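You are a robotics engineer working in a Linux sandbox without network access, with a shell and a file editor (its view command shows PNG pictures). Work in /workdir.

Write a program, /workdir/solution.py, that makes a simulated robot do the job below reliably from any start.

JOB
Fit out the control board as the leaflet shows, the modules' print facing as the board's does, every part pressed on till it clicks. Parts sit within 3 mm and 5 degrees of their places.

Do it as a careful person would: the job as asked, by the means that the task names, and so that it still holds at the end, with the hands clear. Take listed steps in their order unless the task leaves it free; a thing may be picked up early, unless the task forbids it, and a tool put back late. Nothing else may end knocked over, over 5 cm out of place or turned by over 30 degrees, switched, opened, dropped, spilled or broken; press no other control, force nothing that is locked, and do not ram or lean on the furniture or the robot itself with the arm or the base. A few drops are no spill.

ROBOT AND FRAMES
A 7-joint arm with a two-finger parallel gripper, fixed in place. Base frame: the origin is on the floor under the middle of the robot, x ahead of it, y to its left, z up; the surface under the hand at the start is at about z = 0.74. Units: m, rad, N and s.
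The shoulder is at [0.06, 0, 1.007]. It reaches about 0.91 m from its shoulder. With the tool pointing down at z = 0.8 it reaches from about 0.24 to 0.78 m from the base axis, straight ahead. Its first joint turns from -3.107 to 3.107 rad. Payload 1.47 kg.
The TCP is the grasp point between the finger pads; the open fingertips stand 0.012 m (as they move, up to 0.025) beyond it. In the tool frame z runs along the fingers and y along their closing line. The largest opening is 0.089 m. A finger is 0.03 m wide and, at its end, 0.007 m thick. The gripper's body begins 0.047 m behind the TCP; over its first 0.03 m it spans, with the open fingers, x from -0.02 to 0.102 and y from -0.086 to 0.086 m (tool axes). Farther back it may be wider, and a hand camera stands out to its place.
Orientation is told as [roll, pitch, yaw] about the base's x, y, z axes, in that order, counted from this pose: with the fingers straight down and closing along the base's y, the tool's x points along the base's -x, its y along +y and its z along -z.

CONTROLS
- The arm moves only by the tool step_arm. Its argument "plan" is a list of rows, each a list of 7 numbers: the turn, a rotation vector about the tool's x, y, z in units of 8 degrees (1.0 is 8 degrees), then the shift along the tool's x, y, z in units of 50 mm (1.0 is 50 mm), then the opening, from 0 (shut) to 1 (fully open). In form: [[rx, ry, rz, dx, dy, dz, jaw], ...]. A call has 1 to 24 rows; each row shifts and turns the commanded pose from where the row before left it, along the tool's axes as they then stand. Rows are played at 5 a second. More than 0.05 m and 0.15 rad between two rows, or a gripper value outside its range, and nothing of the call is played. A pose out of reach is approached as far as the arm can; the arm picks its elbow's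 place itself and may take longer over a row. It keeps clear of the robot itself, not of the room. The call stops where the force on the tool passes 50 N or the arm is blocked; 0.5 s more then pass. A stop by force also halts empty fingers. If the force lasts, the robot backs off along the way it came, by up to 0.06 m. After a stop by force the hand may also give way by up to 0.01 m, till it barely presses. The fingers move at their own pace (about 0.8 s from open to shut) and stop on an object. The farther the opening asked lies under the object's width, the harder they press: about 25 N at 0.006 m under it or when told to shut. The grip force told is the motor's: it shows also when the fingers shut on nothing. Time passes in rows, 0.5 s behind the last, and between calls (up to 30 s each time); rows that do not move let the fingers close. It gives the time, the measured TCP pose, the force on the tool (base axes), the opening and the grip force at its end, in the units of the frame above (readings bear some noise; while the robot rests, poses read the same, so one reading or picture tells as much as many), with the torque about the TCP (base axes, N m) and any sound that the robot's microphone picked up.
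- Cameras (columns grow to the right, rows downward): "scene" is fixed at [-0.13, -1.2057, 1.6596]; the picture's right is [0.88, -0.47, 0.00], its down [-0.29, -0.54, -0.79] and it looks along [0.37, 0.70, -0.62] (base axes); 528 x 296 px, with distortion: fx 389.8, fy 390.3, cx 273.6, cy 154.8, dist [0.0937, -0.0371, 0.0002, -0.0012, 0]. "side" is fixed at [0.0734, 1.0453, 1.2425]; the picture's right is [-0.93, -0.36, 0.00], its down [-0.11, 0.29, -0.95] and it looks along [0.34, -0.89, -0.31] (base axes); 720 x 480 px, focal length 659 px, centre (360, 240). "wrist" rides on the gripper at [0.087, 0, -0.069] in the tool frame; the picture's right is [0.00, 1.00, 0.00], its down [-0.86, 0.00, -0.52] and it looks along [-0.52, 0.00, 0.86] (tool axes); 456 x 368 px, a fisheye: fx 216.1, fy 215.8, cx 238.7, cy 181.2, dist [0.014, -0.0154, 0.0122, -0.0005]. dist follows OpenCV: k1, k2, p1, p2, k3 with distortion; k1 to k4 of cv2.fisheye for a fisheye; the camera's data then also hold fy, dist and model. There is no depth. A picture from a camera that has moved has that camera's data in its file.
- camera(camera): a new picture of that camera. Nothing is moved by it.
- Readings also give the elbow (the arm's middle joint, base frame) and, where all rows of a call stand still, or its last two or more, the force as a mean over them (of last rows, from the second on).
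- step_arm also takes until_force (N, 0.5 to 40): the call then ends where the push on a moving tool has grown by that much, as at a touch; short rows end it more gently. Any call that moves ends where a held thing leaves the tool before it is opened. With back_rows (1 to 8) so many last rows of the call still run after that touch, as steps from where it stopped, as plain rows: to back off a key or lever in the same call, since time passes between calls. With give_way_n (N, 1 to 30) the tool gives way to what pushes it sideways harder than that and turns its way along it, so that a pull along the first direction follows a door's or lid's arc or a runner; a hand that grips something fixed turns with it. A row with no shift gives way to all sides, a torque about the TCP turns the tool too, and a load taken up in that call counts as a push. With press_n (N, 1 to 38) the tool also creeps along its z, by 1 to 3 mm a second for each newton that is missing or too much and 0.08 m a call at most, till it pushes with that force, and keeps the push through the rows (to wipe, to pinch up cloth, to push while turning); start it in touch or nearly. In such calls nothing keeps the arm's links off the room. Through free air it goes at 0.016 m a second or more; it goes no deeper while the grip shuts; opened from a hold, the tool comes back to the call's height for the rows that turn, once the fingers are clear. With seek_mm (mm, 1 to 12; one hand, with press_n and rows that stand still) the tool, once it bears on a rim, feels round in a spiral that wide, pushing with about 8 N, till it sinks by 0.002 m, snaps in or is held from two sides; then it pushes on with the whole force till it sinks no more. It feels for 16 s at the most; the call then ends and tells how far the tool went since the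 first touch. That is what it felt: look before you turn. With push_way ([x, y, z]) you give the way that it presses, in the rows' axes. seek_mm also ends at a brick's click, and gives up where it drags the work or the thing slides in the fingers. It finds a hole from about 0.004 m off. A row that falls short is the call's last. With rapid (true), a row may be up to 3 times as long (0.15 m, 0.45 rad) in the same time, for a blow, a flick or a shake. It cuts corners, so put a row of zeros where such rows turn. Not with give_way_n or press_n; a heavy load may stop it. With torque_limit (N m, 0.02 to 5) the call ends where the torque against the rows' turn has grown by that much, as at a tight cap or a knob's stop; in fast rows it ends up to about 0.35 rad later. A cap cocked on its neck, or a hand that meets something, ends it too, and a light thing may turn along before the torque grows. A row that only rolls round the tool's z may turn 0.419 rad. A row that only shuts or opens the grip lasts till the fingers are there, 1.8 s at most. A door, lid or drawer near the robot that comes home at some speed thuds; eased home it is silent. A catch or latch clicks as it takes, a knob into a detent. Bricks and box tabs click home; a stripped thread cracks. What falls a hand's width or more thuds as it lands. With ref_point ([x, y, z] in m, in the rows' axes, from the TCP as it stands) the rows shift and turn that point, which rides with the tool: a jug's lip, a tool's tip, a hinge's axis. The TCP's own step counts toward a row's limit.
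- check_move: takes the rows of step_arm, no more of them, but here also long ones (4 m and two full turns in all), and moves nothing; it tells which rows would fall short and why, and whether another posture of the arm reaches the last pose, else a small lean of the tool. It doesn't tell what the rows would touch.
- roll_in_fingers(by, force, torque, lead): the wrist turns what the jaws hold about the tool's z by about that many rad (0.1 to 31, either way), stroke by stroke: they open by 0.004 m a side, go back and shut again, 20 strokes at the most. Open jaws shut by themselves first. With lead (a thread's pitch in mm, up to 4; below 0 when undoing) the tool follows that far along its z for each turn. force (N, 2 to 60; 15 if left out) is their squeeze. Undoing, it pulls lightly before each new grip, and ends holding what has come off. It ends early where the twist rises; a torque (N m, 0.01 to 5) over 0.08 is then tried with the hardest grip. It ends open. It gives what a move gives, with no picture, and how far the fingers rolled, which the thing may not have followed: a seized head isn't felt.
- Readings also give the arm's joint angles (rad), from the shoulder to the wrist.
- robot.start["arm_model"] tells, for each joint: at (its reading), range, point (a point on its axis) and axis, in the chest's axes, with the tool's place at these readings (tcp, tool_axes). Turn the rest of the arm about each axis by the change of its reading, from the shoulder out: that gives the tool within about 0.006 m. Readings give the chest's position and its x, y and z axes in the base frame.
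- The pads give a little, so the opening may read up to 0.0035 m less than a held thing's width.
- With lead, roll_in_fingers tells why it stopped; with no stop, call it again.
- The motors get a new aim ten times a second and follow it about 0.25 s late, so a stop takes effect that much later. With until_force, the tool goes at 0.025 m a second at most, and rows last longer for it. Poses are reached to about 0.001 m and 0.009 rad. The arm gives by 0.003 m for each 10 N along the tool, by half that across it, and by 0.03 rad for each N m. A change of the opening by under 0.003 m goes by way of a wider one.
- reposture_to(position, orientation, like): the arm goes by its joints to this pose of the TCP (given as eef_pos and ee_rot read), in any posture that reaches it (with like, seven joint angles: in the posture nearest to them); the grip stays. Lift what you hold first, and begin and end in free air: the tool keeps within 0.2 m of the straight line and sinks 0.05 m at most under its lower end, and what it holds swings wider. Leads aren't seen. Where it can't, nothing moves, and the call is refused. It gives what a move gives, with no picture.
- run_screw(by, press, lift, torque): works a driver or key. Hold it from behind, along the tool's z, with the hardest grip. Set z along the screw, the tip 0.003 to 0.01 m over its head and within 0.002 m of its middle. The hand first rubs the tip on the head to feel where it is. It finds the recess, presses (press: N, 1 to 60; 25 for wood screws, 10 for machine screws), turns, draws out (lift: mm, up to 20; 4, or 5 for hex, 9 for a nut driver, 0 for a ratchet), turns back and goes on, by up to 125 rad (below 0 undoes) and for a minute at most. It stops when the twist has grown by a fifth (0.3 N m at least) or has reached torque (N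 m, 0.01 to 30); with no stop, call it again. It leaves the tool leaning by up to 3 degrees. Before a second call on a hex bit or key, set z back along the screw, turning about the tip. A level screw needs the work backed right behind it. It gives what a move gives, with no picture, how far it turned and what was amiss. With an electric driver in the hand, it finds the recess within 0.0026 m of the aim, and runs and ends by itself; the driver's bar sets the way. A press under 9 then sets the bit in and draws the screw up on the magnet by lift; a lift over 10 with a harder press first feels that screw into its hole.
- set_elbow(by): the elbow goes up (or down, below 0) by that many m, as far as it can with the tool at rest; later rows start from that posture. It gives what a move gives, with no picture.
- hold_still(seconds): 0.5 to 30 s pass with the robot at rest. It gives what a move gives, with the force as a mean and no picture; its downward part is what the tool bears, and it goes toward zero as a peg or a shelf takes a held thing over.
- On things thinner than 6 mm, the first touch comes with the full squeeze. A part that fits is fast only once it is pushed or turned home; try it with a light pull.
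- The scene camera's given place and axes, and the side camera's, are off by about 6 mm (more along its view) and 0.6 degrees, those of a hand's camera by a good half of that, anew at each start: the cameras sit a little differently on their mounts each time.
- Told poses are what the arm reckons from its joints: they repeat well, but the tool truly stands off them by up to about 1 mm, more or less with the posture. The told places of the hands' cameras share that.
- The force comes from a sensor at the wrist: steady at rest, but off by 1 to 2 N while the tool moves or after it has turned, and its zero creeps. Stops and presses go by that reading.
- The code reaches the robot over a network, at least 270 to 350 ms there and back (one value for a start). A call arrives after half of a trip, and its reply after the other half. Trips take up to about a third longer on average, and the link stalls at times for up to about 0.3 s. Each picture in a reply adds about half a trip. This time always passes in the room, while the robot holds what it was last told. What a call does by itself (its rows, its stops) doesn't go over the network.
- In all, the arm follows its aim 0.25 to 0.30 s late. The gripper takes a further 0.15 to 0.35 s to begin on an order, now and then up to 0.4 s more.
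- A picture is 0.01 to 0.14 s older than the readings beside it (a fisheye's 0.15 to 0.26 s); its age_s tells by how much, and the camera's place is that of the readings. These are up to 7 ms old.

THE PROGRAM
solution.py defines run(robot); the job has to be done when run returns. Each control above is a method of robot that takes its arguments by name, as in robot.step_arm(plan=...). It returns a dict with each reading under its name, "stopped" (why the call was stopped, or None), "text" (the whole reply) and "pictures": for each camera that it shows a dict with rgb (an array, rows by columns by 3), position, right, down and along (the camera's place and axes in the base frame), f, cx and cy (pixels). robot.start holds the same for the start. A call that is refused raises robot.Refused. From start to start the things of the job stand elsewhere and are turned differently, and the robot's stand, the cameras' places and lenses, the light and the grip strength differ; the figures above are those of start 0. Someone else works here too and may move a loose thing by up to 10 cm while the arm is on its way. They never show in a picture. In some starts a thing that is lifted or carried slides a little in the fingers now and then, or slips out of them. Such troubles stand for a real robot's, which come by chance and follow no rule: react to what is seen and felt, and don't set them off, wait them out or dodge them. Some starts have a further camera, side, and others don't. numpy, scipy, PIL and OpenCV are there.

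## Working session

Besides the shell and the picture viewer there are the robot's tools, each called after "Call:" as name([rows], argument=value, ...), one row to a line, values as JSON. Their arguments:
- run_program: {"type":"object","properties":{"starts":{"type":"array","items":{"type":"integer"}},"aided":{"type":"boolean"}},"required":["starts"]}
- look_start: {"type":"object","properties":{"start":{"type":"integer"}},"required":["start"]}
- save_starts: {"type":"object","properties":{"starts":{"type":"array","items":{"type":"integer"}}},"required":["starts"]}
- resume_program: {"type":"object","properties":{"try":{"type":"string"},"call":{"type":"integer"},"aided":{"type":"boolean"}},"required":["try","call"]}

Start 0 reads:
clock: 0.0
eef_pos: [0.4023, 0.1452, 1.0687]
ee_rot: [0.0, 0.0, -0.002]
force: [0.0, 0.0, 0.0]
wrist_torque: [0.0, 0.0, 0.0]
width: 0.0888
grasp_force: 0.0
joint angles: [1.271, -0.497, -0.675, 2.1, -0.305, 1.449, -2.447]
elbow: [0.0611, -0.1091, 1.2839]
chest position: [0.0001, 0.0, 1.007]
chest axes: [[1.0, -0.0004, 0.0], [0.0004, 1.0, 0.0], [0.0, 0.0, 1.0]]
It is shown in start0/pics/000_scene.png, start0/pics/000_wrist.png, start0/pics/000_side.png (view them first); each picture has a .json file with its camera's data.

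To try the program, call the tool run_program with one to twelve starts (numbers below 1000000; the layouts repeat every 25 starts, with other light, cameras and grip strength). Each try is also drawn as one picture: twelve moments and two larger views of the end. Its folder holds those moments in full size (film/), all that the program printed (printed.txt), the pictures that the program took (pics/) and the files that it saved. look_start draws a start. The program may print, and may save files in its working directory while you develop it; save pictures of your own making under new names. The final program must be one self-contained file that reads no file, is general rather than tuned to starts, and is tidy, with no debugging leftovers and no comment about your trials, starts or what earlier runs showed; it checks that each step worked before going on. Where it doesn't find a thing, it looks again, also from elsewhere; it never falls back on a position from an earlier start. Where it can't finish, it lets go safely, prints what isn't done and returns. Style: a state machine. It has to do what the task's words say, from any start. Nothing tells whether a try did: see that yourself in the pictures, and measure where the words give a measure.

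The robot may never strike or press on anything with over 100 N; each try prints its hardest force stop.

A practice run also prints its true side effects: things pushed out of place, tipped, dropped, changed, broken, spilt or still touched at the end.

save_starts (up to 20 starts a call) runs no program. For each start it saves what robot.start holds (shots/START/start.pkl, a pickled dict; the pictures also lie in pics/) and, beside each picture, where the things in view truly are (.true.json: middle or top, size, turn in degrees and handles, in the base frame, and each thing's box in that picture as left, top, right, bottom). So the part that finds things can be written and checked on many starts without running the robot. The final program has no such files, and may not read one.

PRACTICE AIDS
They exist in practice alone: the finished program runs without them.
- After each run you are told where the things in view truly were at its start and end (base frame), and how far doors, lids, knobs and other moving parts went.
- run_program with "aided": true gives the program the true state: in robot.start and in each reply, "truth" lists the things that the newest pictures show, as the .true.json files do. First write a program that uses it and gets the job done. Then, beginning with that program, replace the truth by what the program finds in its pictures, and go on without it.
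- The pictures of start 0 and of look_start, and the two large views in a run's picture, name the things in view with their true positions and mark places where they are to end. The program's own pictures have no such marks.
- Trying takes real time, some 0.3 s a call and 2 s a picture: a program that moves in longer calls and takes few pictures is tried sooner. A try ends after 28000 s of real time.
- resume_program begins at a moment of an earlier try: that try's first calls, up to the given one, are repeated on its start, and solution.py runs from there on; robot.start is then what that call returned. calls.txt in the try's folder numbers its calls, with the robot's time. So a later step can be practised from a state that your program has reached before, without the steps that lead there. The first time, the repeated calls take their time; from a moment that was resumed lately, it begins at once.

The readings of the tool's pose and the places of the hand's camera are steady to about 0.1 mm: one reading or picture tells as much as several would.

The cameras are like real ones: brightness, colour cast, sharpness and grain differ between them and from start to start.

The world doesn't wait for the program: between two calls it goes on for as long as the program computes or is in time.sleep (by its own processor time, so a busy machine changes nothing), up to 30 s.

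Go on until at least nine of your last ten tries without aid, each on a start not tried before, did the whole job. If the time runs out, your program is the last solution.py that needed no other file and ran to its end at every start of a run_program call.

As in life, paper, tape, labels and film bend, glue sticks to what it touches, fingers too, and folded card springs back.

```bash
cd /workdir; ls -laR . | head -50; cat start0/pics/*.json
```

```text
.:
total 16
drwxr-xr-x  4 agent agent 4096 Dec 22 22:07 .
drwxr-xr-x 22 root  root  4096 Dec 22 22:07 ..
drwxr-xr-x  2 agent agent 4096 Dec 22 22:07 pics
drwxr-xr-x  3 agent agent 4096 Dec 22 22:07 start0

./pics:
total 8
drwxr-xr-x 2 agent agent 4096 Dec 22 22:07 .
drwxr-xr-x 4 agent agent 4096 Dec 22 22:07 ..

./start0:
total 12
drwxr-xr-x 3 agent agent 4096 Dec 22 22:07 .
drwxr-xr-x 4 agent agent 4096 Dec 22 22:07 ..
drwxr-xr-x 2 agent agent 4096 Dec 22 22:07 pics

./start0/pics:
total 904
drwxr-xr-x 2 agent agent   4096 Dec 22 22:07 .
drwxr-xr-x 3 agent agent   4096 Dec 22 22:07 ..
-rw-r--r-- 1 agent agent    276 Jan  1  1970 000_scene.json
-rw-r--r-- 1 agent agent 234753 Jan  1  1970 000_scene.png
-rw-r--r-- 1 agent agent    198 Jan  1  1970 000_side.json
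-rw-r--r-- 1 agent agent 411735 Jan  1  1970 000_side.png
-rw-r--r-- 1 agent agent    273 Jan  1  1970 000_wrist.json
-rw-r--r-- 1 agent agent 251827 Jan  1  1970 000_wrist.png
{"position": [-0.13, -1.2057, 1.6596], "right": [0.884, -0.4675, 0.0], "down": [-0.2876, -0.5438, -0.7883], "along": [0.3686, 0.6969, -0.6152], "f": 389.8, "cx": 273.6, "cy": 154.8, "fy": 390.3, "dist": [0.0937, -0.0371, 0.0002, -0.0012, 0], "model": "radial", "age_s": 0.113}{"position": [0.0734, 1.0453, 1.2425], "right": [-0.9336, -0.3583, 0.0], "down": [-0.111, 0.2892, -0.9508], "along": [0.3407, -0.8877, -0.3098], "f": 659.4, "cx": 360.0, "cy": 240.0, "age_s": 0.087}{"position": [0.3161, 0.1458, 1.1368], "right": [0.0025, 1.0, -0.0007], "down": [0.8556, -0.0018, 0.5175], "along": [0.5175, -0.0019, -0.8556], "f": 216.1, "cx": 238.7, "cy": 181.2, "fy": 215.8, "dist": [0.014, -0.0154, 0.0122, -0.0005], "model": "fisheye", "age_s": 0.198}
```

View /workdir/start0/pics/000_scene.png

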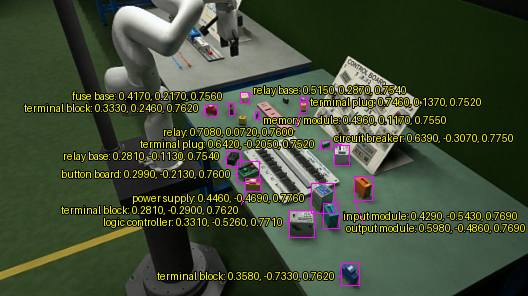

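View /workdir/start0/pics/000_wrist.png

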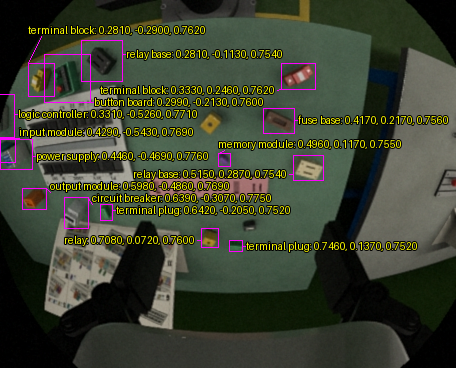

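View /workdir/start0/pics/000_side.png

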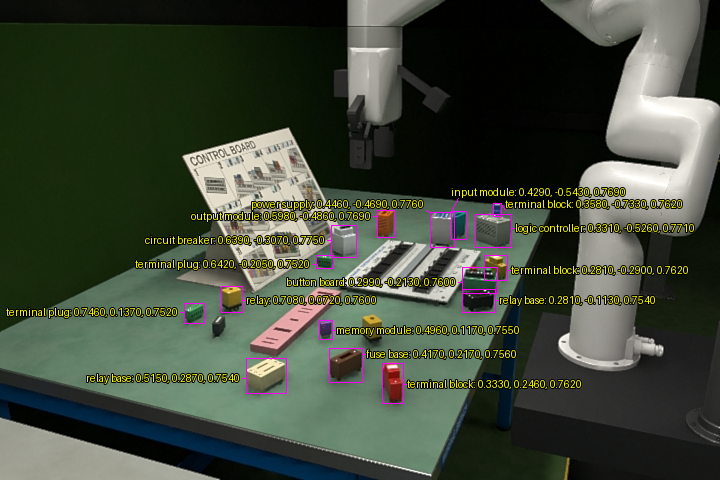

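Call:
save_starts(starts=[0,1,2,3,4,5,6,7,8,9,10,11])

```text
shots/0: start.pkl, pics/000_scene.true.json, pics/000_wrist.true.json, pics/000_side.true.json
shots/1: start.pkl, pics/000_scene.true.json, pics/000_wrist.true.json, pics/000_side.true.json
shots/2: start.pkl, pics/000_scene.true.json, pics/000_wrist.true.json, pics/000_side.true.json
shots/3: start.pkl, pics/000_scene.true.json, pics/000_wrist.true.json, pics/000_side.true.json
shots/4: start.pkl, pics/000_scene.true.json, pics/000_wrist.true.json, pics/000_side.true.json
shots/5: start.pkl, pics/000_scene.true.json, pics/000_wrist.true.json, pics/000_side.true.json
shots/6: start.pkl, pics/000_scene.true.json, pics/000_wrist.true.json, pics/000_side.true.json
shots/7: start.pkl, pics/000_scene.true.json, pics/000_wrist.true.json, pics/000_side.true.json
shots/8: start.pkl, pics/000_scene.true.json, pics/000_wrist.true.json, pics/000_side.true.json
shots/9: start.pkl, pics/000_scene.true.json, pics/000_wrist.true.json, pics/000_side.true.json
shots/10: start.pkl, pics/000_scene.true.json, pics/000_wrist.true.json, pics/000_side.true.json
shots/11: start.pkl, pics/000_scene.true.json, pics/000_wrist.true.json, pics/000_side.true.json
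```

```bash
cd /workdir; nproc; free -g; python3 -V; python3 -c "import cv2,scipy,numpy;print(cv2.__version__,scipy.__version__,numpy.__version__)"; pip list 2>/dev/null; which gcc g++ cc clang; ls -R shots | head -30
```

```text
2
               total        used        free      shared  buff/cache   available
Mem:               3           0           3           0           0           3
Swap:              0           0           0
Python 3.13.15
4.12.0 1.16.1 2.3.5
shots:
0
1
10
11
2
3
4
5
6
7
8
9

shots/0:
pics
start.pkl

shots/0/pics:
000_scene.json
000_scene.png
000_scene.true.json
000_side.json
000_side.png
000_side.true.json
000_wrist.json
000_wrist.png
000_wrist.true.json

shots/1:which: no gcc in (/usr/local/sbin:/usr/local/bin:/usr/sbin:/usr/bin:/sbin:/bin)
which: no g++ in (/usr/local/sbin:/usr/local/bin:/usr/sbin:/usr/bin:/sbin:/bin)
which: no cc in (/usr/local/sbin:/usr/local/bin:/usr/sbin:/usr/bin:/sbin:/bin)
which: no clang in (/usr/local/sbin:/usr/local/bin:/usr/sbin:/usr/bin:/sbin:/bin)
```

```bash
cd /workdir; cat shots/0/pics/000_side.true.json; echo; cat shots/0/pics/000_wrist.true.json; echo; python3 -c "
import pickle
d=pickle.load(open('shots/0/start.pkl','rb'))
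for k,v in d.items():
    if k!='pictures': print(k,v)
print({k:{a:(b if a!='rgb' else b.shape) for a,b in v.items()} for k,v in d['pictures'].items()})
"; python3 -c "
import pkgutil
print([m.name for m in pkgutil.iter_modules() if 'site-packages' in str(m.module_finder)])"
```

```text
{"time_s": 0.0, "things": [{"name": "circuit breaker", "centre": [0.639, -0.307, 0.775], "size": [0.036, 0.05, 0.07], "yaw": -122.0, "tilt": 0, "foot_top_z": [0.74, 0.809], "box": [331, 225, 356, 257]}, {"name": "power supply", "centre": [0.446, -0.469, 0.776], "size": [0.046, 0.05, 0.072], "yaw": 97.0, "tilt": 0, "foot_top_z": [0.74, 0.811], "box": [430, 212, 454, 247]}, {"name": "logic controller", "centre": [0.331, -0.526, 0.771], "size": [0.07, 0.05, 0.062], "yaw": 148.0, "tilt": 0, "foot_top_z": [0.74, 0.801], "box": [475, 214, 511, 247]}, {"name": "input module", "centre": [0.429, -0.543, 0.769], "size": [0.03, 0.05, 0.057], "yaw": 165.0, "tilt": 0, "foot_top_z": [0.74, 0.797], "box": [451, 211, 466, 239]}, {"name": "output module", "centre": [0.598, -0.486, 0.769], "size": [0.03, 0.05, 0.057], "yaw": 2.0, "tilt": 0, "foot_top_z": [0.74, 0.797], "box": [377, 210, 394, 237]}, {"name": "terminal block", "centre": [0.333, 0.246, 0.762], "size": [0.018, 0.05, 0.044], "yaw": 33.0, "tilt": 0, "foot_top_z": [0.74, 0.783], "box": [382, 363, 403, 403]}, {"name": "terminal block", "centre": [0.358, -0.733, 0.762], "size": [0.018, 0.05, 0.044], "yaw": 8.0, "tilt": 0, "foot_top_z": [0.74, 0.783], "box": [493, 203, 501, 216]}, {"name": "terminal block", "centre": [0.281, -0.29, 0.762], "size": [0.018, 0.05, 0.044], "yaw": 54.0, "tilt": 0, "foot_top_z": [0.74, 0.783], "box": [484, 255, 507, 280]}, {"name": "fuse base", "centre": [0.417, 0.217, 0.756], "size": [0.02, 0.05, 0.032], "yaw": -23.0, "tilt":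 0, "foot_top_z": [0.74, 0.771], "box": [329, 348, 362, 382]}, {"name": "relay base", "centre": [0.281, -0.113, 0.754], "size": [0.032, 0.05, 0.027], "yaw": -47.0, "tilt": 0, "foot_top_z": [0.74, 0.767], "box": [462, 289, 495, 312]}, {"name": "relay base", "centre": [0.515, 0.287, 0.754], "size": [0.032, 0.05, 0.027], "yaw": 163.0, "tilt": 0, "foot_top_z": [0.74, 0.767], "box": [246, 358, 286, 393]}, {"name": "button board", "centre": [0.299, -0.213, 0.76], "size": [0.066, 0.05, 0.04], "yaw": 7.0, "tilt": 0, "foot_top_z": [0.74, 0.78], "box": [462, 267, 497, 293]}, {"name": "terminal plug", "centre": [0.746, 0.137, 0.752], "size": [0.014, 0.035, 0.025], "yaw": 173.0, "tilt": 0, "foot_top_z": [0.74, 0.765], "box": [184, 303, 204, 323]}, {"name": "terminal plug", "centre": [0.642, -0.205, 0.752], "size": [0.014, 0.035, 0.025], "yaw": -86.0, "tilt": 0, "foot_top_z": [0.74, 0.765], "box": [316, 255, 333, 268]}, {"name": "memory module", "centre": [0.496, 0.117, 0.755], "size": [0.01, 0.02, 0.031], "yaw": 135.0, "tilt": 0, "foot_top_z": [0.74, 0.771], "box": [319, 320, 332, 339]}, {"name": "relay", "centre": [0.708, 0.072, 0.76], "size": [0.024, 0.03, 0.041], "yaw": 154.0, "tilt": 0, "foot_top_z": [0.74, 0.781], "box": [221, 286, 242, 312]}]}
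{"time_s": 0.0, "things": [{"name": "circuit breaker", "centre": [0.639, -0.307, 0.775], "size": [0.036, 0.05, 0.07], "yaw": -122.0, "tilt": 0, "foot_top_z": [0.74, 0.809], "box": [64, 197, 88, 228]}, {"name": "power supply", "centre": [0.446, -0.469, 0.776], "size": [0.046, 0.05, 0.072], "yaw": 97.0, "tilt": 0, "foot_top_z": [0.74, 0.811], "box": [0, 139, 32, 169]}, {"name": "logic controller", "centre": [0.331, -0.526, 0.771], "size": [0.07, 0.05, 0.062], "yaw": 148.0, "tilt": 0, "foot_top_z": [0.74, 0.801], "box": [-8, 94, 14, 137]}, {"name": "input module", "centre": [0.429, -0.543, 0.769], "size": [0.03, 0.05, 0.057], "yaw": 165.0, "tilt": 0, "foot_top_z": [0.74, 0.797], "box": [-8, 138, 15, 162]}, {"name": "output module", "centre": [0.598, -0.486, 0.769], "size": [0.03, 0.05, 0.057], "yaw": 2.0, "tilt": 0, "foot_top_z": [0.74, 0.797], "box": [22, 188, 46, 209]}, {"name": "terminal block", "centre": [0.333, 0.246, 0.762], "size": [0.018, 0.05, 0.044], "yaw": 33.0, "tilt": 0, "foot_top_z": [0.74, 0.783], "box": [281, 63, 315, 89]}, {"name": "terminal block", "centre": [0.358, -0.733, 0.762], "size": [0.018, 0.05, 0.044], "yaw": 8.0, "tilt": 0, "foot_top_z": [0.74, 0.783]}, {"name": "terminal block", "centre": [0.281, -0.29, 0.762], "size": [0.018, 0.05, 0.044], "yaw": 54.0, "tilt": 0, "foot_top_z": [0.74, 0.783], "box": [28, 63, 54, 96]}, {"name": "fuse base", "centre": [0.417, 0.217, 0.756], "size": [0.02, 0.05, 0.032], "yaw": -23.0, "tilt": 0, "foot_top_z": [0.74, 0.771], "box": [263, 108, 294, 133]}, {"name": "relay base", "centre": [0.281, -0.113, 0.754], "size": [0.032, 0.05, 0.027], "yaw": -47.0, "tilt": 0, "foot_top_z": [0.74, 0.767], "box": [81, 40, 122, 81]}, {"name": "relay base", "centre": [0.515, 0.287, 0.754], "size": [0.032, 0.05, 0.027], "yaw": 163.0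, "tilt": 0, "foot_top_z": [0.74, 0.767], "box": [293, 155, 323, 180]}, {"name": "button board", "centre": [0.299, -0.213, 0.76], "size": [0.066, 0.05, 0.04], "yaw": 7.0, "tilt": 0, "foot_top_z": [0.74, 0.78], "box": [44, 54, 90, 102]}, {"name": "terminal plug", "centre": [0.746, 0.137, 0.752], "size": [0.014, 0.035, 0.025], "yaw": 173.0, "tilt": 0, "foot_top_z": [0.74, 0.765], "box": [229, 240, 242, 251]}, {"name": "terminal plug", "centre": [0.642, -0.205, 0.752], "size": [0.014, 0.035, 0.025], "yaw": -86.0, "tilt": 0, "foot_top_z": [0.74, 0.765], "box": [100, 204, 112, 220]}, {"name": "memory module", "centre": [0.496, 0.117, 0.755], "size": [0.01, 0.02, 0.031], "yaw": 135.0, "tilt": 0, "foot_top_z": [0.74, 0.771], "box": [218, 153, 230, 166]}, {"name": "relay", "centre": [0.708, 0.072, 0.76], "size": [0.024, 0.03, 0.041], "yaw": 154.0, "tilt": 0, "foot_top_z": [0.74, 0.781], "box": [201, 228, 218, 247]}]}
stopped None
text clock: 0.0
eef_pos: [0.4023, 0.1452, 1.0687]
ee_rot: [0.0, 0.0, -0.002]
force: [0.0, 0.0, 0.0]
wrist_torque: [0.0, 0.0, 0.0]
width: 0.0888
grasp_force: 0.0
joint angles: [1.271, -0.497, -0.675, 2.1, -0.305, 1.449, -2.447]
elbow: [0.0611, -0.1091, 1.2839]
chest position: [0.0001, 0.0, 1.007]
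chest axes: [[1.0, -0.0004, 0.0], [0.0004, 1.0, 0.0], [0.0, 0.0, 1.0]]
clock 0.0
eef_pos [0.4023, 0.1452, 1.0687]
ee_rot [0.0, 0.0, -0.002]
force [0.0, 0.0, 0.0]
wrist_torque [0.0, 0.0, 0.0]
width 0.0888
grasp_force 0.0
joint angles [1.271, -0.497, -0.675, 2.1, -0.305, 1.449, -2.447]
elbow [0.0611, -0.1091, 1.2839]
chest position [0.0001, 0.0, 1.007]
chest axes [[1.0, -0.0004, 0.0], [0.0004, 1.0, 0.0], [0.0, 0.0, 1.0]]
arm_model {'at': [1.2699, -0.49672, -0.67597, 2.09963, -0.30561, 1.44775, -2.44625], 'range': [[-3.05433, 3.05433], [-2.02458, 2.05949], [-3.05433, 3.05433], [-0.05236, 3.15905], [-3.05433, 3.05433], [-1.65806, 3.10669], [-3.05433, 3.05433]], 'point': [[0.06, 0.0, 0.0], [0.06, 0.0, 0.0], [0.0186, -0.1334, 0.2576], [0.0607, -0.1087, 0.2771], [0.3437, 0.0967, 0.3085], [0.3437, 0.0967, 0.3085], [0.4021, 0.1454, 0.2115]], 'axis': [[0.0, 0.0, 1.0], [-0.9551, 0.2964, 0.0], [-0.1412, -0.4551, 0.8792], [-0.5821, 0.7565, 0.2981], [0.7626, 0.6351, -0.1226], [-0.64, 0.7684, -0.0004], [0.0003, -0.0003, -1.0]], 'slides': [False, False, False, False, False, False, False], 'tcp': [0.4022, 0.1453, 0.0617], 'tool_axes': [[-1.0, 0.0008, -0.0003], [0.0008, 1.0, -0.0003], [0.0003, -0.0003, -1.0]]}
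{'scene': {'position': array([-0.13  , -1.2057,  1.6596]), 'right': array([ 0.884 , -0.4675,  0.    ]), 'down': array([-0.2876, -0.5438, -0.7883]), 'along': array([ 0.3686,  0.6969, -0.6152]), 'f': 389.8, 'cx': 273.6, 'cy': 154.8, 'fy': 390.3, 'dist': array([ 0.0937, -0.0371,  0.0002, -0.0012,  0.    ]), 'model': 'radial', 'age_s': 0.113, 'rgb': (296, 528, 3)}, 'wrist': {'position': array([0.3161, 0.1458, 1.1368]), 'right': array([ 2.5e-03,  1.0e+00, -7.0e-04]), 'down': array([ 0.8556, -0.0018,  0.5175]), 'along': array([ 0.5175, -0.0019, -0.8556]), 'f': 216.1, 'cx': 238.7, 'cy': 181.2, 'fy': 215.8, 'dist': array([ 0.014 , -0.0154,  0.0122, -0.0005]), 'model': 'fisheye', 'age_s': 0.198, 'rgb': (368, 456, 3)}, 'side': {'position': array([0.0734, 1.0453, 1.2425]), 'right': array([-0.9336, -0.3583,  0.    ]), 'down': array([-0.111 ,  0.2892, -0.9508]), 'along': array([ 0.3407, -0.8877, -0.3098]), 'f': 659.4, 'cx': 360.0, 'cy': 240.0, 'age_s': 0.087, 'rgb': (480, 720, 3)}}
['OpenGL', 'PIL', 'absl', 'etils', 'fsspec', 'glfw', 'importlib_resources', 'mujoco', 'numpy', 'scipy', 'typing_extensions', 'zipp']
```

Call:
save_starts(starts=[12,13,14,15,16,17,18,19,20,21,22,23,24])

```text
shots/12: start.pkl, pics/000_scene.true.json, pics/000_wrist.true.json, pics/000_side.true.json
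shots/13: start.pkl, pics/000_scene.true.json, pics/000_wrist.true.json, pics/000_side.true.json
shots/14: start.pkl, pics/000_scene.true.json, pics/000_wrist.true.json, pics/000_side.true.json
shots/15: start.pkl, pics/000_scene.true.json, pics/000_wrist.true.json, pics/000_side.true.json
shots/16: start.pkl, pics/000_scene.true.json, pics/000_wrist.true.json, pics/000_side.true.json
shots/17: start.pkl, pics/000_scene.true.json, pics/000_wrist.true.json, pics/000_side.true.json
shots/18: start.pkl, pics/000_scene.true.json, pics/000_wrist.true.json, pics/000_side.true.json
shots/19: start.pkl, pics/000_scene.true.json, pics/000_wrist.true.json, pics/000_side.true.json
shots/20: start.pkl, pics/000_scene.true.json, pics/000_wrist.true.json, pics/000_side.true.json
shots/21: start.pkl, pics/000_scene.true.json, pics/000_wrist.true.json, pics/000_side.true.json
shots/22: start.pkl, pics/000_scene.true.json, pics/000_wrist.true.json, pics/000_side.true.json
shots/23: start.pkl, pics/000_scene.true.json, pics/000_wrist.true.json, pics/000_side.true.json
shots/24: start.pkl, pics/000_scene.true.json, pics/000_wrist.true.json, pics/000_side.true.json
```

```bash
cd /workdir; mkdir -p v; python3 -c "
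import cv2,numpy as np,os
def im(s,c):
    p=f'shots/{s}/pics/000_{c}.png'
    return cv2.imread(p) if os.path.exists(p) else None
for s in range(25):
    print(s,[None if im(s,c) is None else im(s,c).shape for c in ('scene','side','wrist')])
cv2.imwrite('v/a.png',np.vstack([np.hstack([im(s,'side') for s in r]) for r in ((0,1),(2,3),(4,5))]))
cv2.imwrite('v/b.png',np.vstack([np.hstack([im(s,'wrist') for s in r]) for r in ((0,1,2,3),(4,5,6,7),(8,9,10,11))]))
cv2.imwrite('v/c.png',cv2.resize(im(0,'side')[110:420,150:550],None,fx=4,fy=4,interpolation=cv2.INTER_CUBIC))
"
```

```text
0 [(296, 528, 3), (480, 720, 3), (368, 456, 3)]
1 [(296, 528, 3), (480, 720, 3), (368, 456, 3)]
2 [(296, 528, 3), (480, 720, 3), (368, 456, 3)]
3 [(296, 528, 3), (480, 720, 3), (368, 456, 3)]
4 [(296, 528, 3), (480, 720, 3), (368, 456, 3)]
5 [(296, 528, 3), (480, 720, 3), (368, 456, 3)]
6 [(296, 528, 3), (480, 720, 3), (368, 456, 3)]
7 [(296, 528, 3), (480, 720, 3), (368, 456, 3)]
8 [(296, 528, 3), (480, 720, 3), (368, 456, 3)]
9 [(296, 528, 3), (480, 720, 3), (368, 456, 3)]
10 [(296, 528, 3), (480, 720, 3), (368, 456, 3)]
11 [(296, 528, 3), (480, 720, 3), (368, 456, 3)]
12 [(296, 528, 3), (480, 720, 3), (368, 456, 3)]
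13 [(296, 528, 3), (480, 720, 3), (368, 456, 3)]
14 [(296, 528, 3), (480, 720, 3), (368, 456, 3)]
15 [(296, 528, 3), (480, 720, 3), (368, 456, 3)]
16 [(296, 528, 3), (480, 720, 3), (368, 456, 3)]
17 [(296, 528, 3), (480, 720, 3), (368, 456, 3)]
18 [(296, 528, 3), (480, 720, 3), (368, 456, 3)]
19 [(296, 528, 3), (480, 720, 3), (368, 456, 3)]
20 [(296, 528, 3), (480, 720, 3), (368, 456, 3)]
21 [(296, 528, 3), (480, 720, 3), (368, 456, 3)]
22 [(296, 528, 3), (480, 720, 3), (368, 456, 3)]
23 [(296, 528, 3), (480, 720, 3), (368, 456, 3)]
24 [(296, 528, 3), (480, 720, 3), (368, 456, 3)]
```

View /workdir/v/a.png

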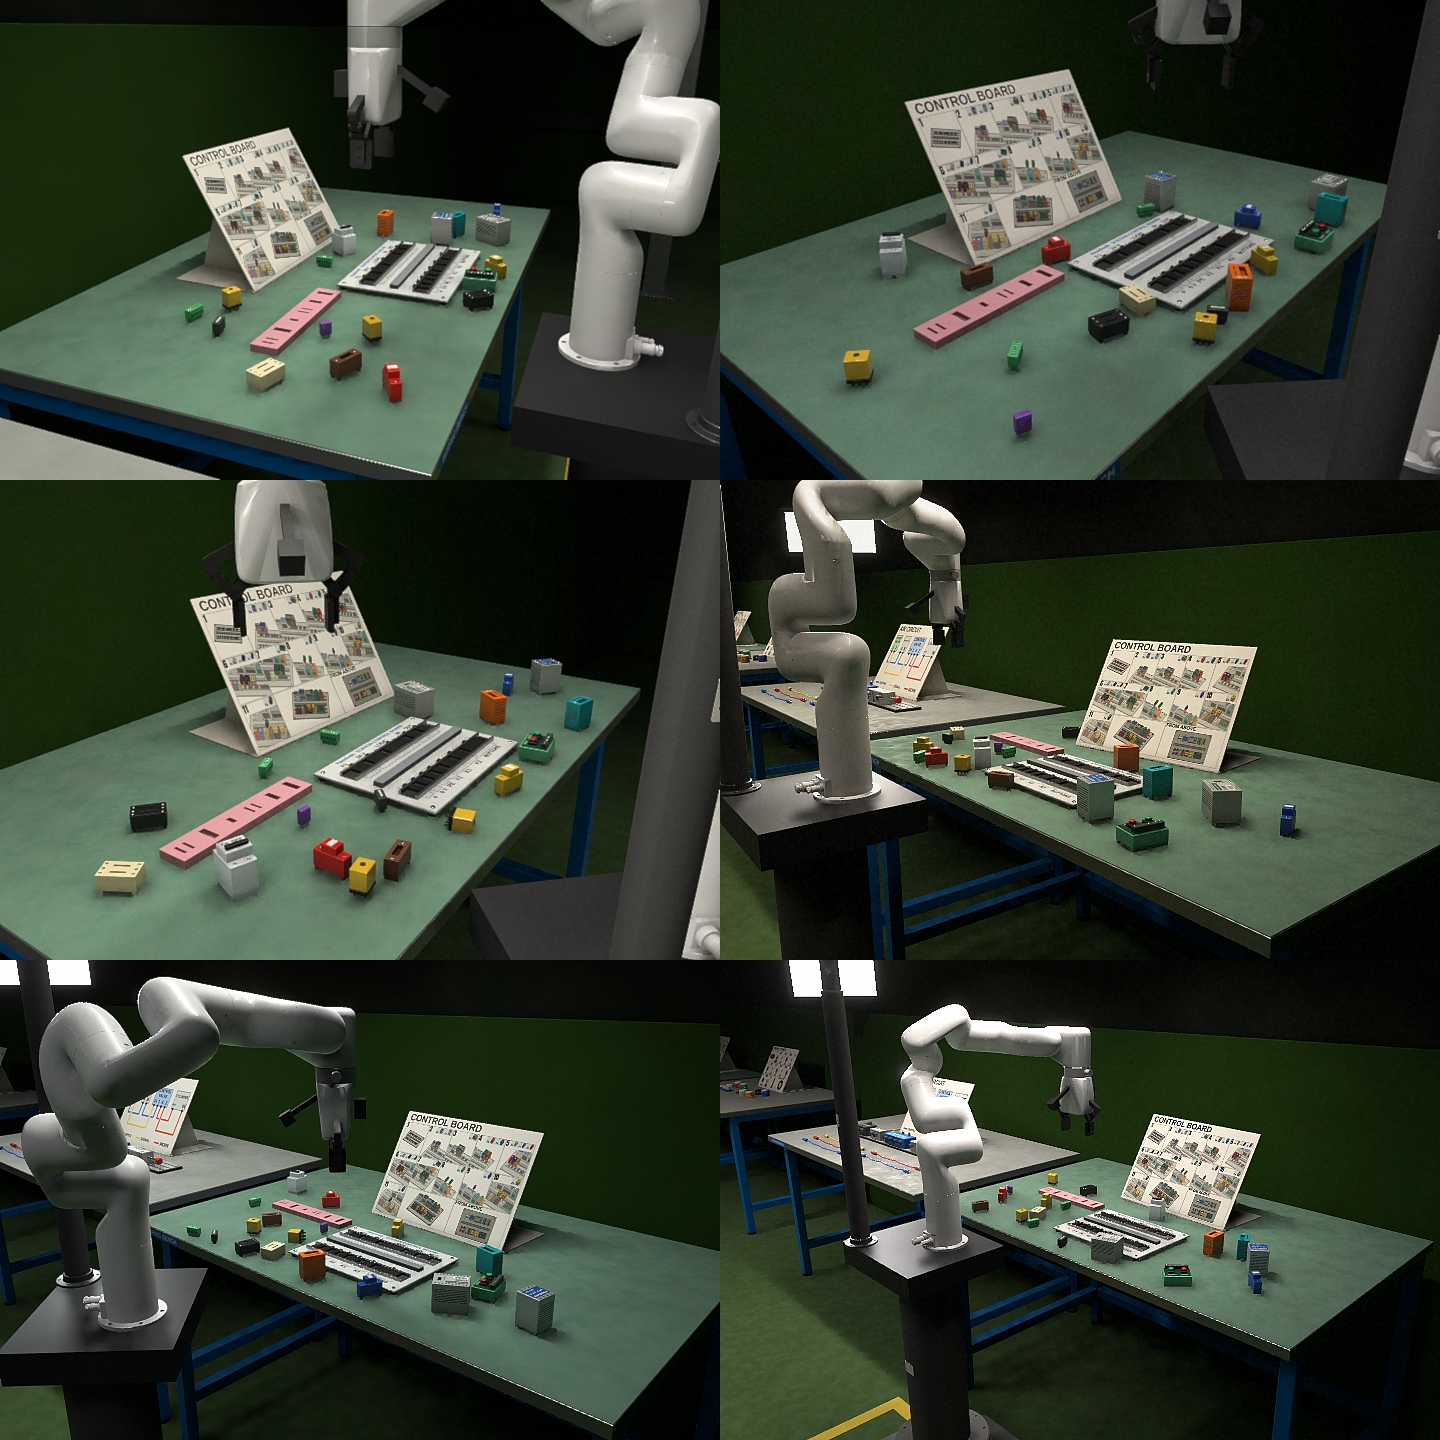

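View /workdir/v/b.png

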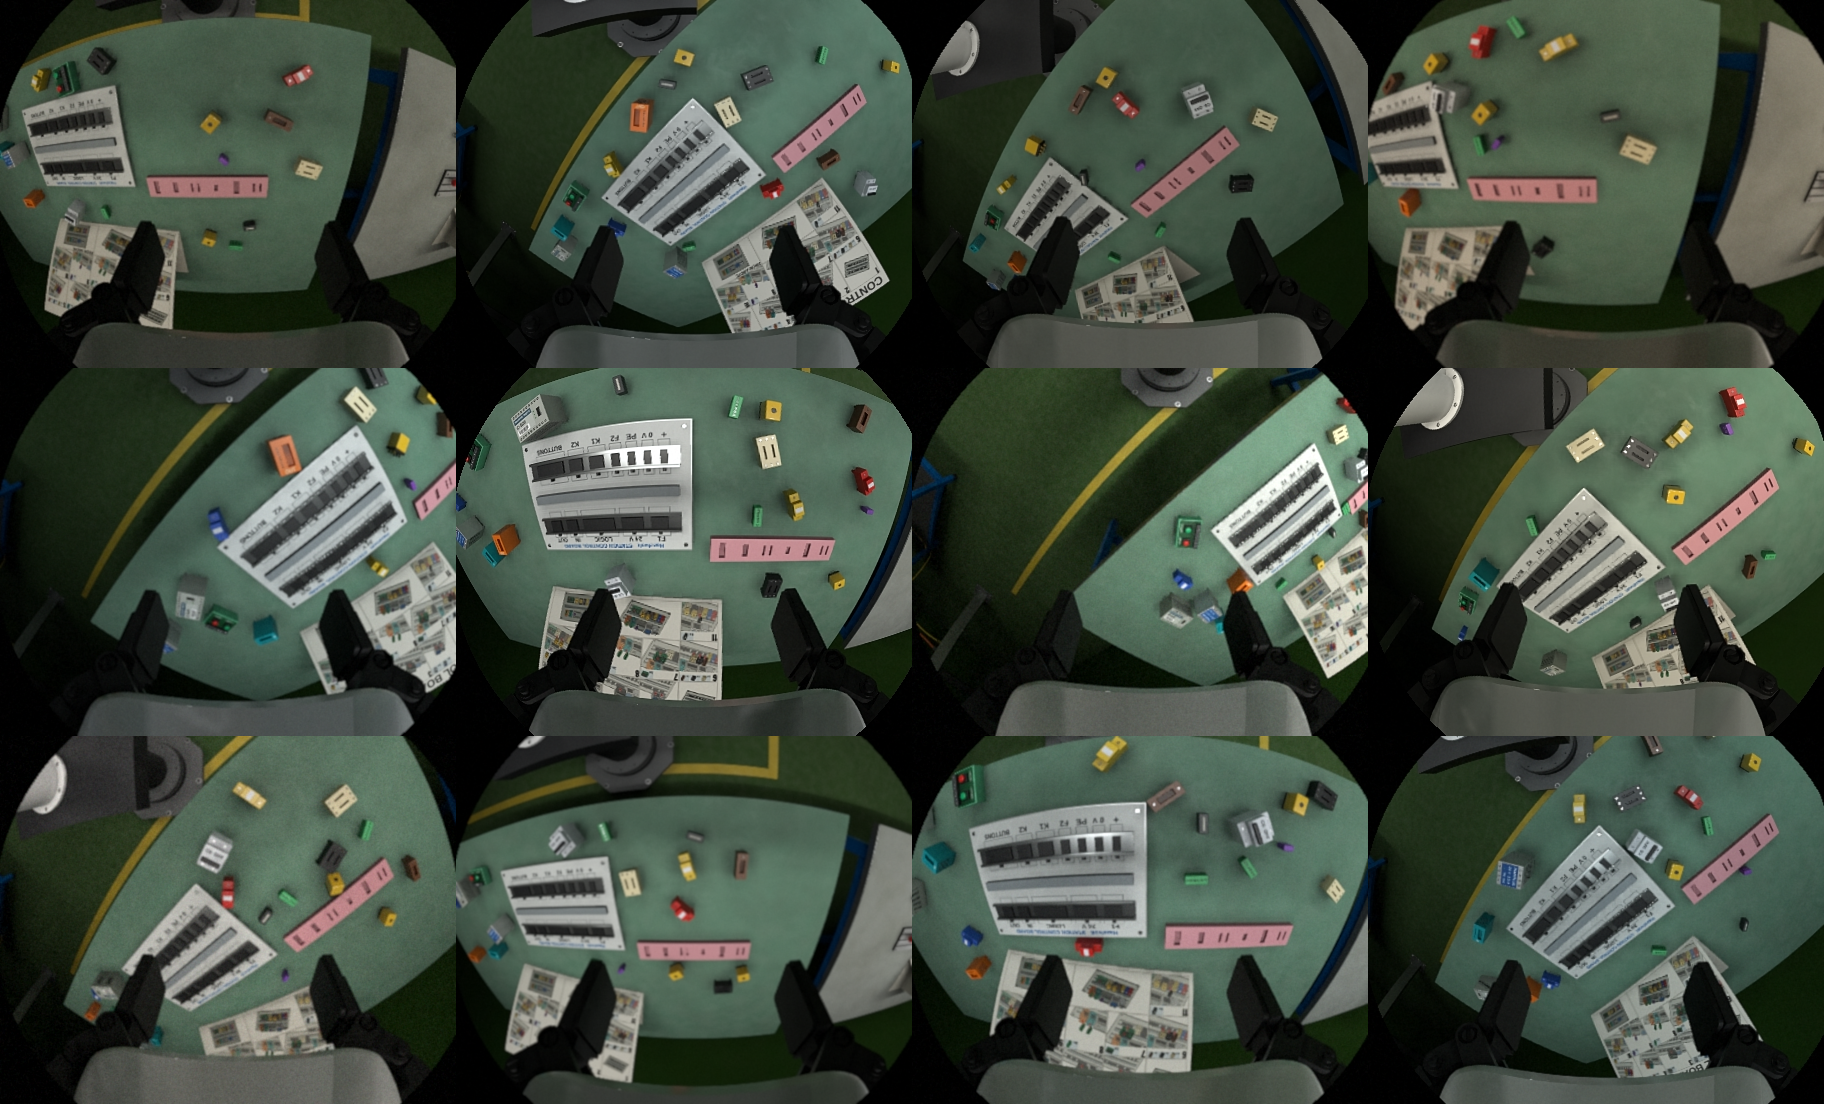

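View /workdir/v/c.png

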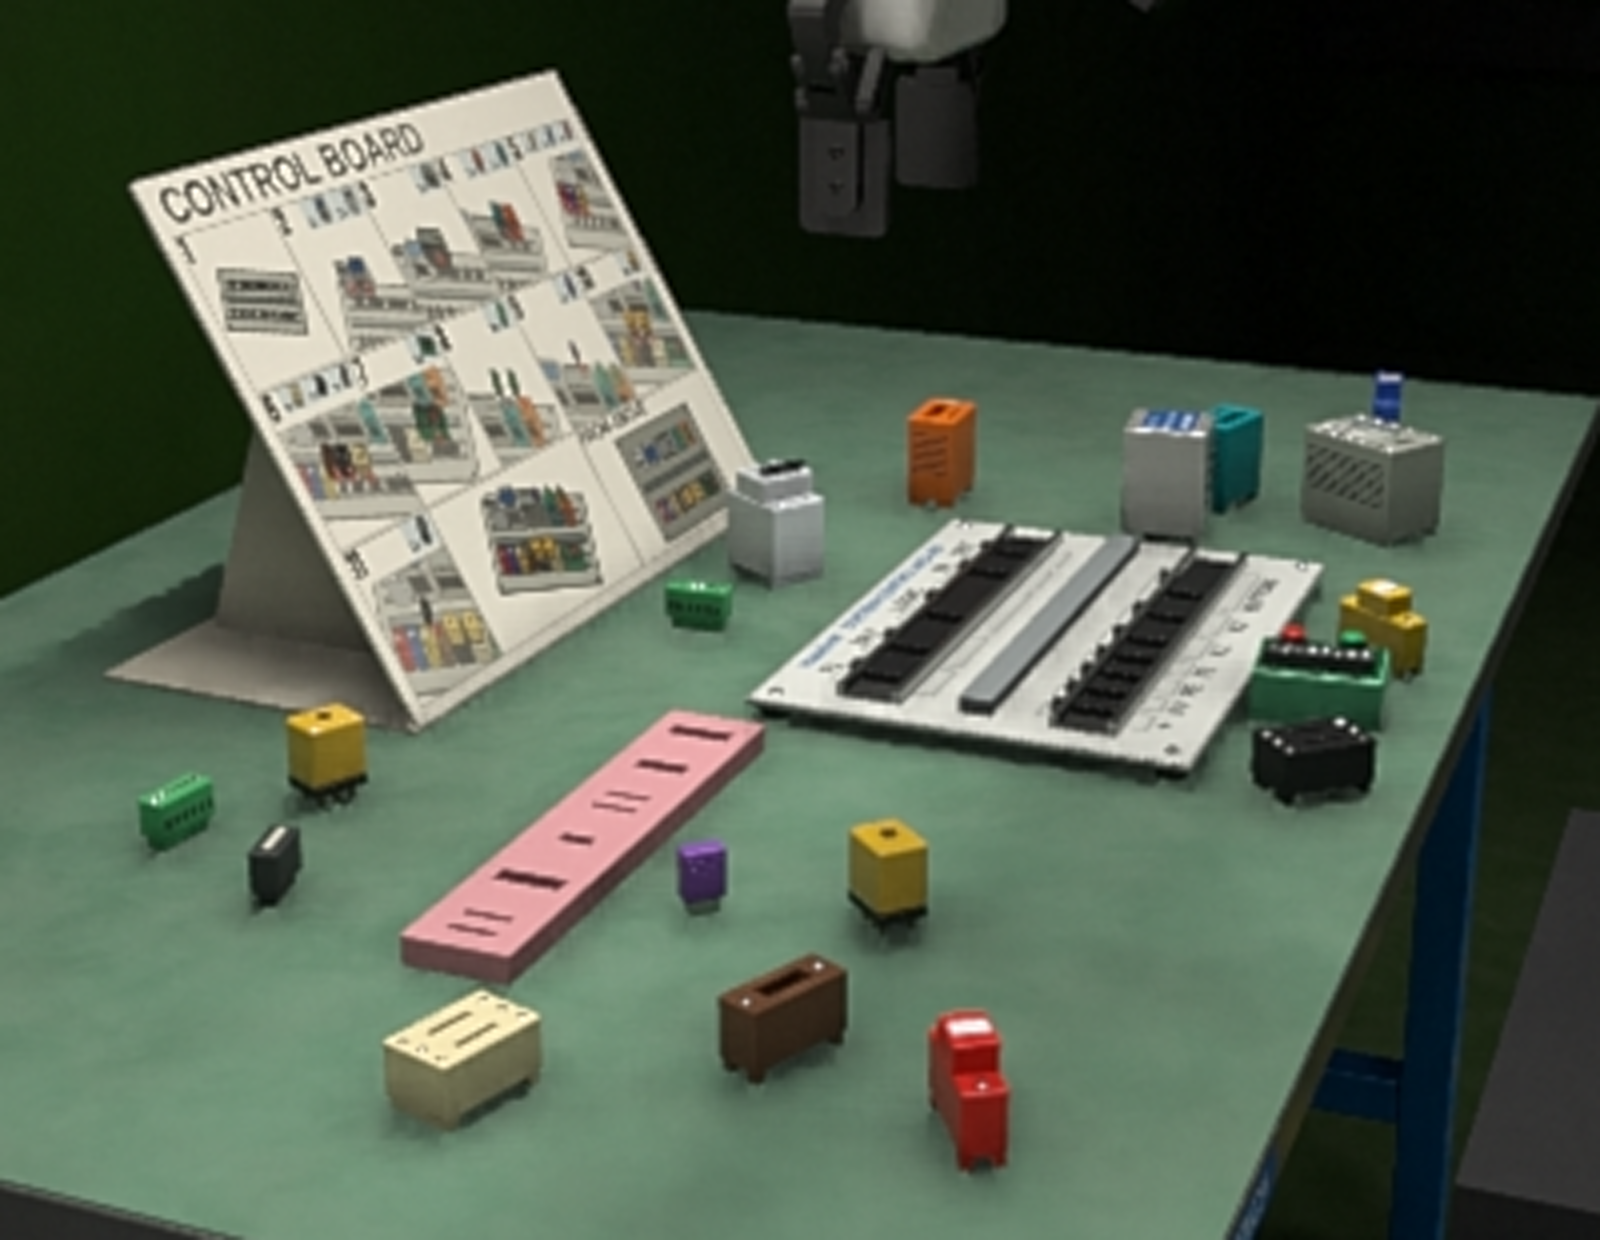

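```bash
cd /workdir; python3 -c "
import json,numpy as np,pickle
from collections import Counter
C=Counter()
for s in range(25):
    T={}
    for c in ('scene','side','wrist'):
        th=json.load(open(f'shots/{s}/pics/000_{c}.true.json'))['things']
        for t in th:
            T[(t['name'],tuple(t.get('centre',t.get('top',[]))))]=t
    d=pickle.load(open(f'shots/{s}/start.pkl','rb'))
    r=[np.hypot(*t['centre'][:2]) for t in T.values()]
    print(s,len(T),d['eef_pos'],d['ee_rot'],d['chest position'],'z',min(t['foot_top_z'][0] for t in T.values()),'r',round(min(r),2),round(max(r),2),[(t['name'],t['tilt'],t['size'],t['foot_top_z']) for t in T.values() if t['tilt']>0], d['pictures']['wrist']['f'])
    for t in T.values(): C[(t['name'],tuple(t['size']))]+=1
for k,v in C.items(): print(k,v)
"
```

```text
0 16 [0.4023, 0.1452, 1.0687] [0.0, 0.0, -0.002] [0.0001, 0.0, 1.007] z 0.74 r 0.3 0.82 [] 216.1
1 16 [0.3619, 0.2128, 1.0844] [0.0, 0.0, 0.002] [0.0002, -0.0002, 1.007] z 0.74 r 0.38 0.84 [] 216.1
2 16 [0.2474, 0.4227, 1.0653] [0.0, 0.0, 0.0] [-0.0001, 0.0001, 1.0071] z 0.74 r 0.37 0.88 [] 216.1
3 16 [0.4356, 0.2739, 1.0072] [0.0, 0.0, 0.0] [-0.0, -0.0, 1.0069] z 0.74 r 0.31 0.86 [] 216.1
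4 16 [0.4523, 0.0963, 1.0156] [0.0, 0.0, 0.0] [0.0001, -0.0002, 1.0071] z 0.74 r 0.39 0.85 [('relay', 90, [0.024, 0.03, 0.041], [0.74, 0.77])] 216.1
5 16 [0.4425, -0.1358, 1.026] [0.0, 0.0, 0.0] [-0.0, -0.0001, 1.0071] z 0.74 r 0.32 0.87 [] 216.1
6 16 [0.4568, -0.0748, 1.0892] [0.0, 0.002, 0.004] [0.0001, 0.0, 1.0069] z 0.74 r 0.43 0.85 [('terminal plug', 90, [0.014, 0.035, 0.025], [0.74, 0.754])] 216.1
7 16 [0.2579, 0.3142, 1.0329] [0.0, 0.0, 0.0] [-0.0001, -0.0001, 1.0069] z 0.74 r 0.34 0.81 [] 216.1
8 16 [0.247, 0.3891, 1.029] [0.0, 0.0, -0.002] [-0.0, -0.0, 1.0073] z 0.74 r 0.43 0.91 [] 216.1
9 16 [0.3703, 0.3278, 1.0761] [0.0, 0.0, -0.002] [0.0002, -0.0, 1.007] z 0.74 r 0.35 0.84 [] 216.1
10 16 [0.4636, 0.2653, 0.9999] [0.0, 0.0, 0.0] [0.0, -0.0, 1.0071] z 0.74 r 0.32 0.84 [] 216.1
11 16 [0.3762, 0.2943, 1.0814] [0.0, 0.0, 0.0] [-0.0001, -0.0001, 1.007] z 0.74 r 0.39 0.91 [] 216.1
12 16 [0.3797, 0.3235, 1.0177] [0.0, 0.0, -0.002] [-0.0, 0.0, 1.0069] z 0.74 r 0.37 0.89 [] 216.1
13 16 [0.4126, 0.2102, 1.0381] [0.0, 0.0, 0.0] [-0.0003, 0.0, 1.0072] z 0.74 r 0.38 0.85 [('terminal plug', 90, [0.014, 0.035, 0.025], [0.74, 0.754])] 216.1
14 16 [0.418, -0.0263, 1.0153] [-0.002, -0.002, 0.0] [0.0002, -0.0, 1.0071] z 0.74 r 0.4 0.81 [] 216.1
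15 16 [0.4607, -0.0477, 1.0585] [0.0, 0.002, 0.002] [-0.0001, -0.0, 1.0072] z 0.74 r 0.37 0.82 [] 216.1
16 16 [0.3623, 0.1467, 1.0238] [-0.002, 0.004, -0.002] [0.0, -0.0001, 1.0069] z 0.74 r 0.32 0.8 [] 216.1
17 16 [0.3851, -0.0035, 1.0586] [0.0, 0.0, -0.002] [0.0001, 0.0001, 1.007] z 0.74 r 0.33 0.74 [] 216.1
18 16 [0.2475, 0.3285, 1.0574] [-0.002, 0.0, 0.0] [-0.0001, 0.0001, 1.0069] z 0.74 r 0.38 0.9 [('memory module', 90, [0.01, 0.02, 0.031], [0.74, 0.75])] 216.1
19 16 [0.1086, 0.5059, 1.0716] [0.0, 0.0, 0.0] [-0.0001, 0.0001, 1.007] z 0.74 r 0.41 0.88 [('terminal plug', 3, [0.014, 0.035, 0.025], [0.745, 0.772])] 216.1
20 16 [0.3852, 0.0868, 1.0569] [0.002, 0.002, -0.002] [-0.0001, 0.0, 1.0069] z 0.74 r 0.39 0.92 [] 216.1
21 16 [0.4025, 0.3506, 1.0615] [0.0, 0.0, 0.0] [0.0002, 0.0001, 1.0068] z 0.74 r 0.36 0.81 [('terminal plug', 90, [0.014, 0.035, 0.025], [0.74, 0.754])] 216.1
22 16 [0.32, 0.3226, 1.0364] [0.0, 0.0, 0.0] [-0.0001, -0.0001, 1.007] z 0.74 r 0.34 0.86 [] 216.1
23 16 [0.3456, -0.2956, 1.0208] [0.0, 0.0, 0.0] [0.0002, -0.0001, 1.0071] z 0.74 r 0.33 0.84 [('relay', 90, [0.024, 0.03, 0.041], [0.74, 0.764])] 216.1
24 16 [0.1501, 0.4218, 1.0092] [0.002, 0.002, -0.002] [0.0002, -0.0, 1.007] z 0.74 r 0.29 0.87 [] 216.1
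('circuit breaker', (0.036, 0.05, 0.07)) 25
('power supply', (0.046, 0.05, 0.072)) 25
('logic controller', (0.07, 0.05, 0.062)) 25
('input module', (0.03, 0.05, 0.057)) 25
('output module', (0.03, 0.05, 0.057)) 25
('terminal block', (0.018, 0.05, 0.044)) 75
('fuse base', (0.02, 0.05, 0.032)) 25
('relay base', (0.032, 0.05, 0.027)) 50
('button board', (0.066, 0.05, 0.04)) 25
('terminal plug', (0.014, 0.035, 0.025)) 50
('memory module', (0.01, 0.02, 0.031)) 25
('relay', (0.024, 0.03, 0.041)) 25
```

Call:
look_start(start=2)

```text
clock: 0.0
eef_pos: [0.2474, 0.4227, 1.0653]
ee_rot: [0.0, 0.0, 0.0]
force: [0.0, 0.0, 0.0]
wrist_torque: [0.0, 0.0, 0.0]
width: 0.0888
grasp_force: 0.0
joint angles: [1.11, -0.058, 0.042, 1.826, 0.002, 1.375, -1.991]
elbow: [0.074, 0.0331, 1.3029]
chest position: [-0.0001, 0.0001, 1.0071]
chest axes: [[1.0, 0.0002, 0.0], [-0.0002, 1.0, 0.0], [0.0, 0.0, 1.0]]
pictures: runs/003_start2/pics/000_scene.png, runs/003_start2/pics/000_wrist.png, runs/003_start2/pics/000_side.png
```

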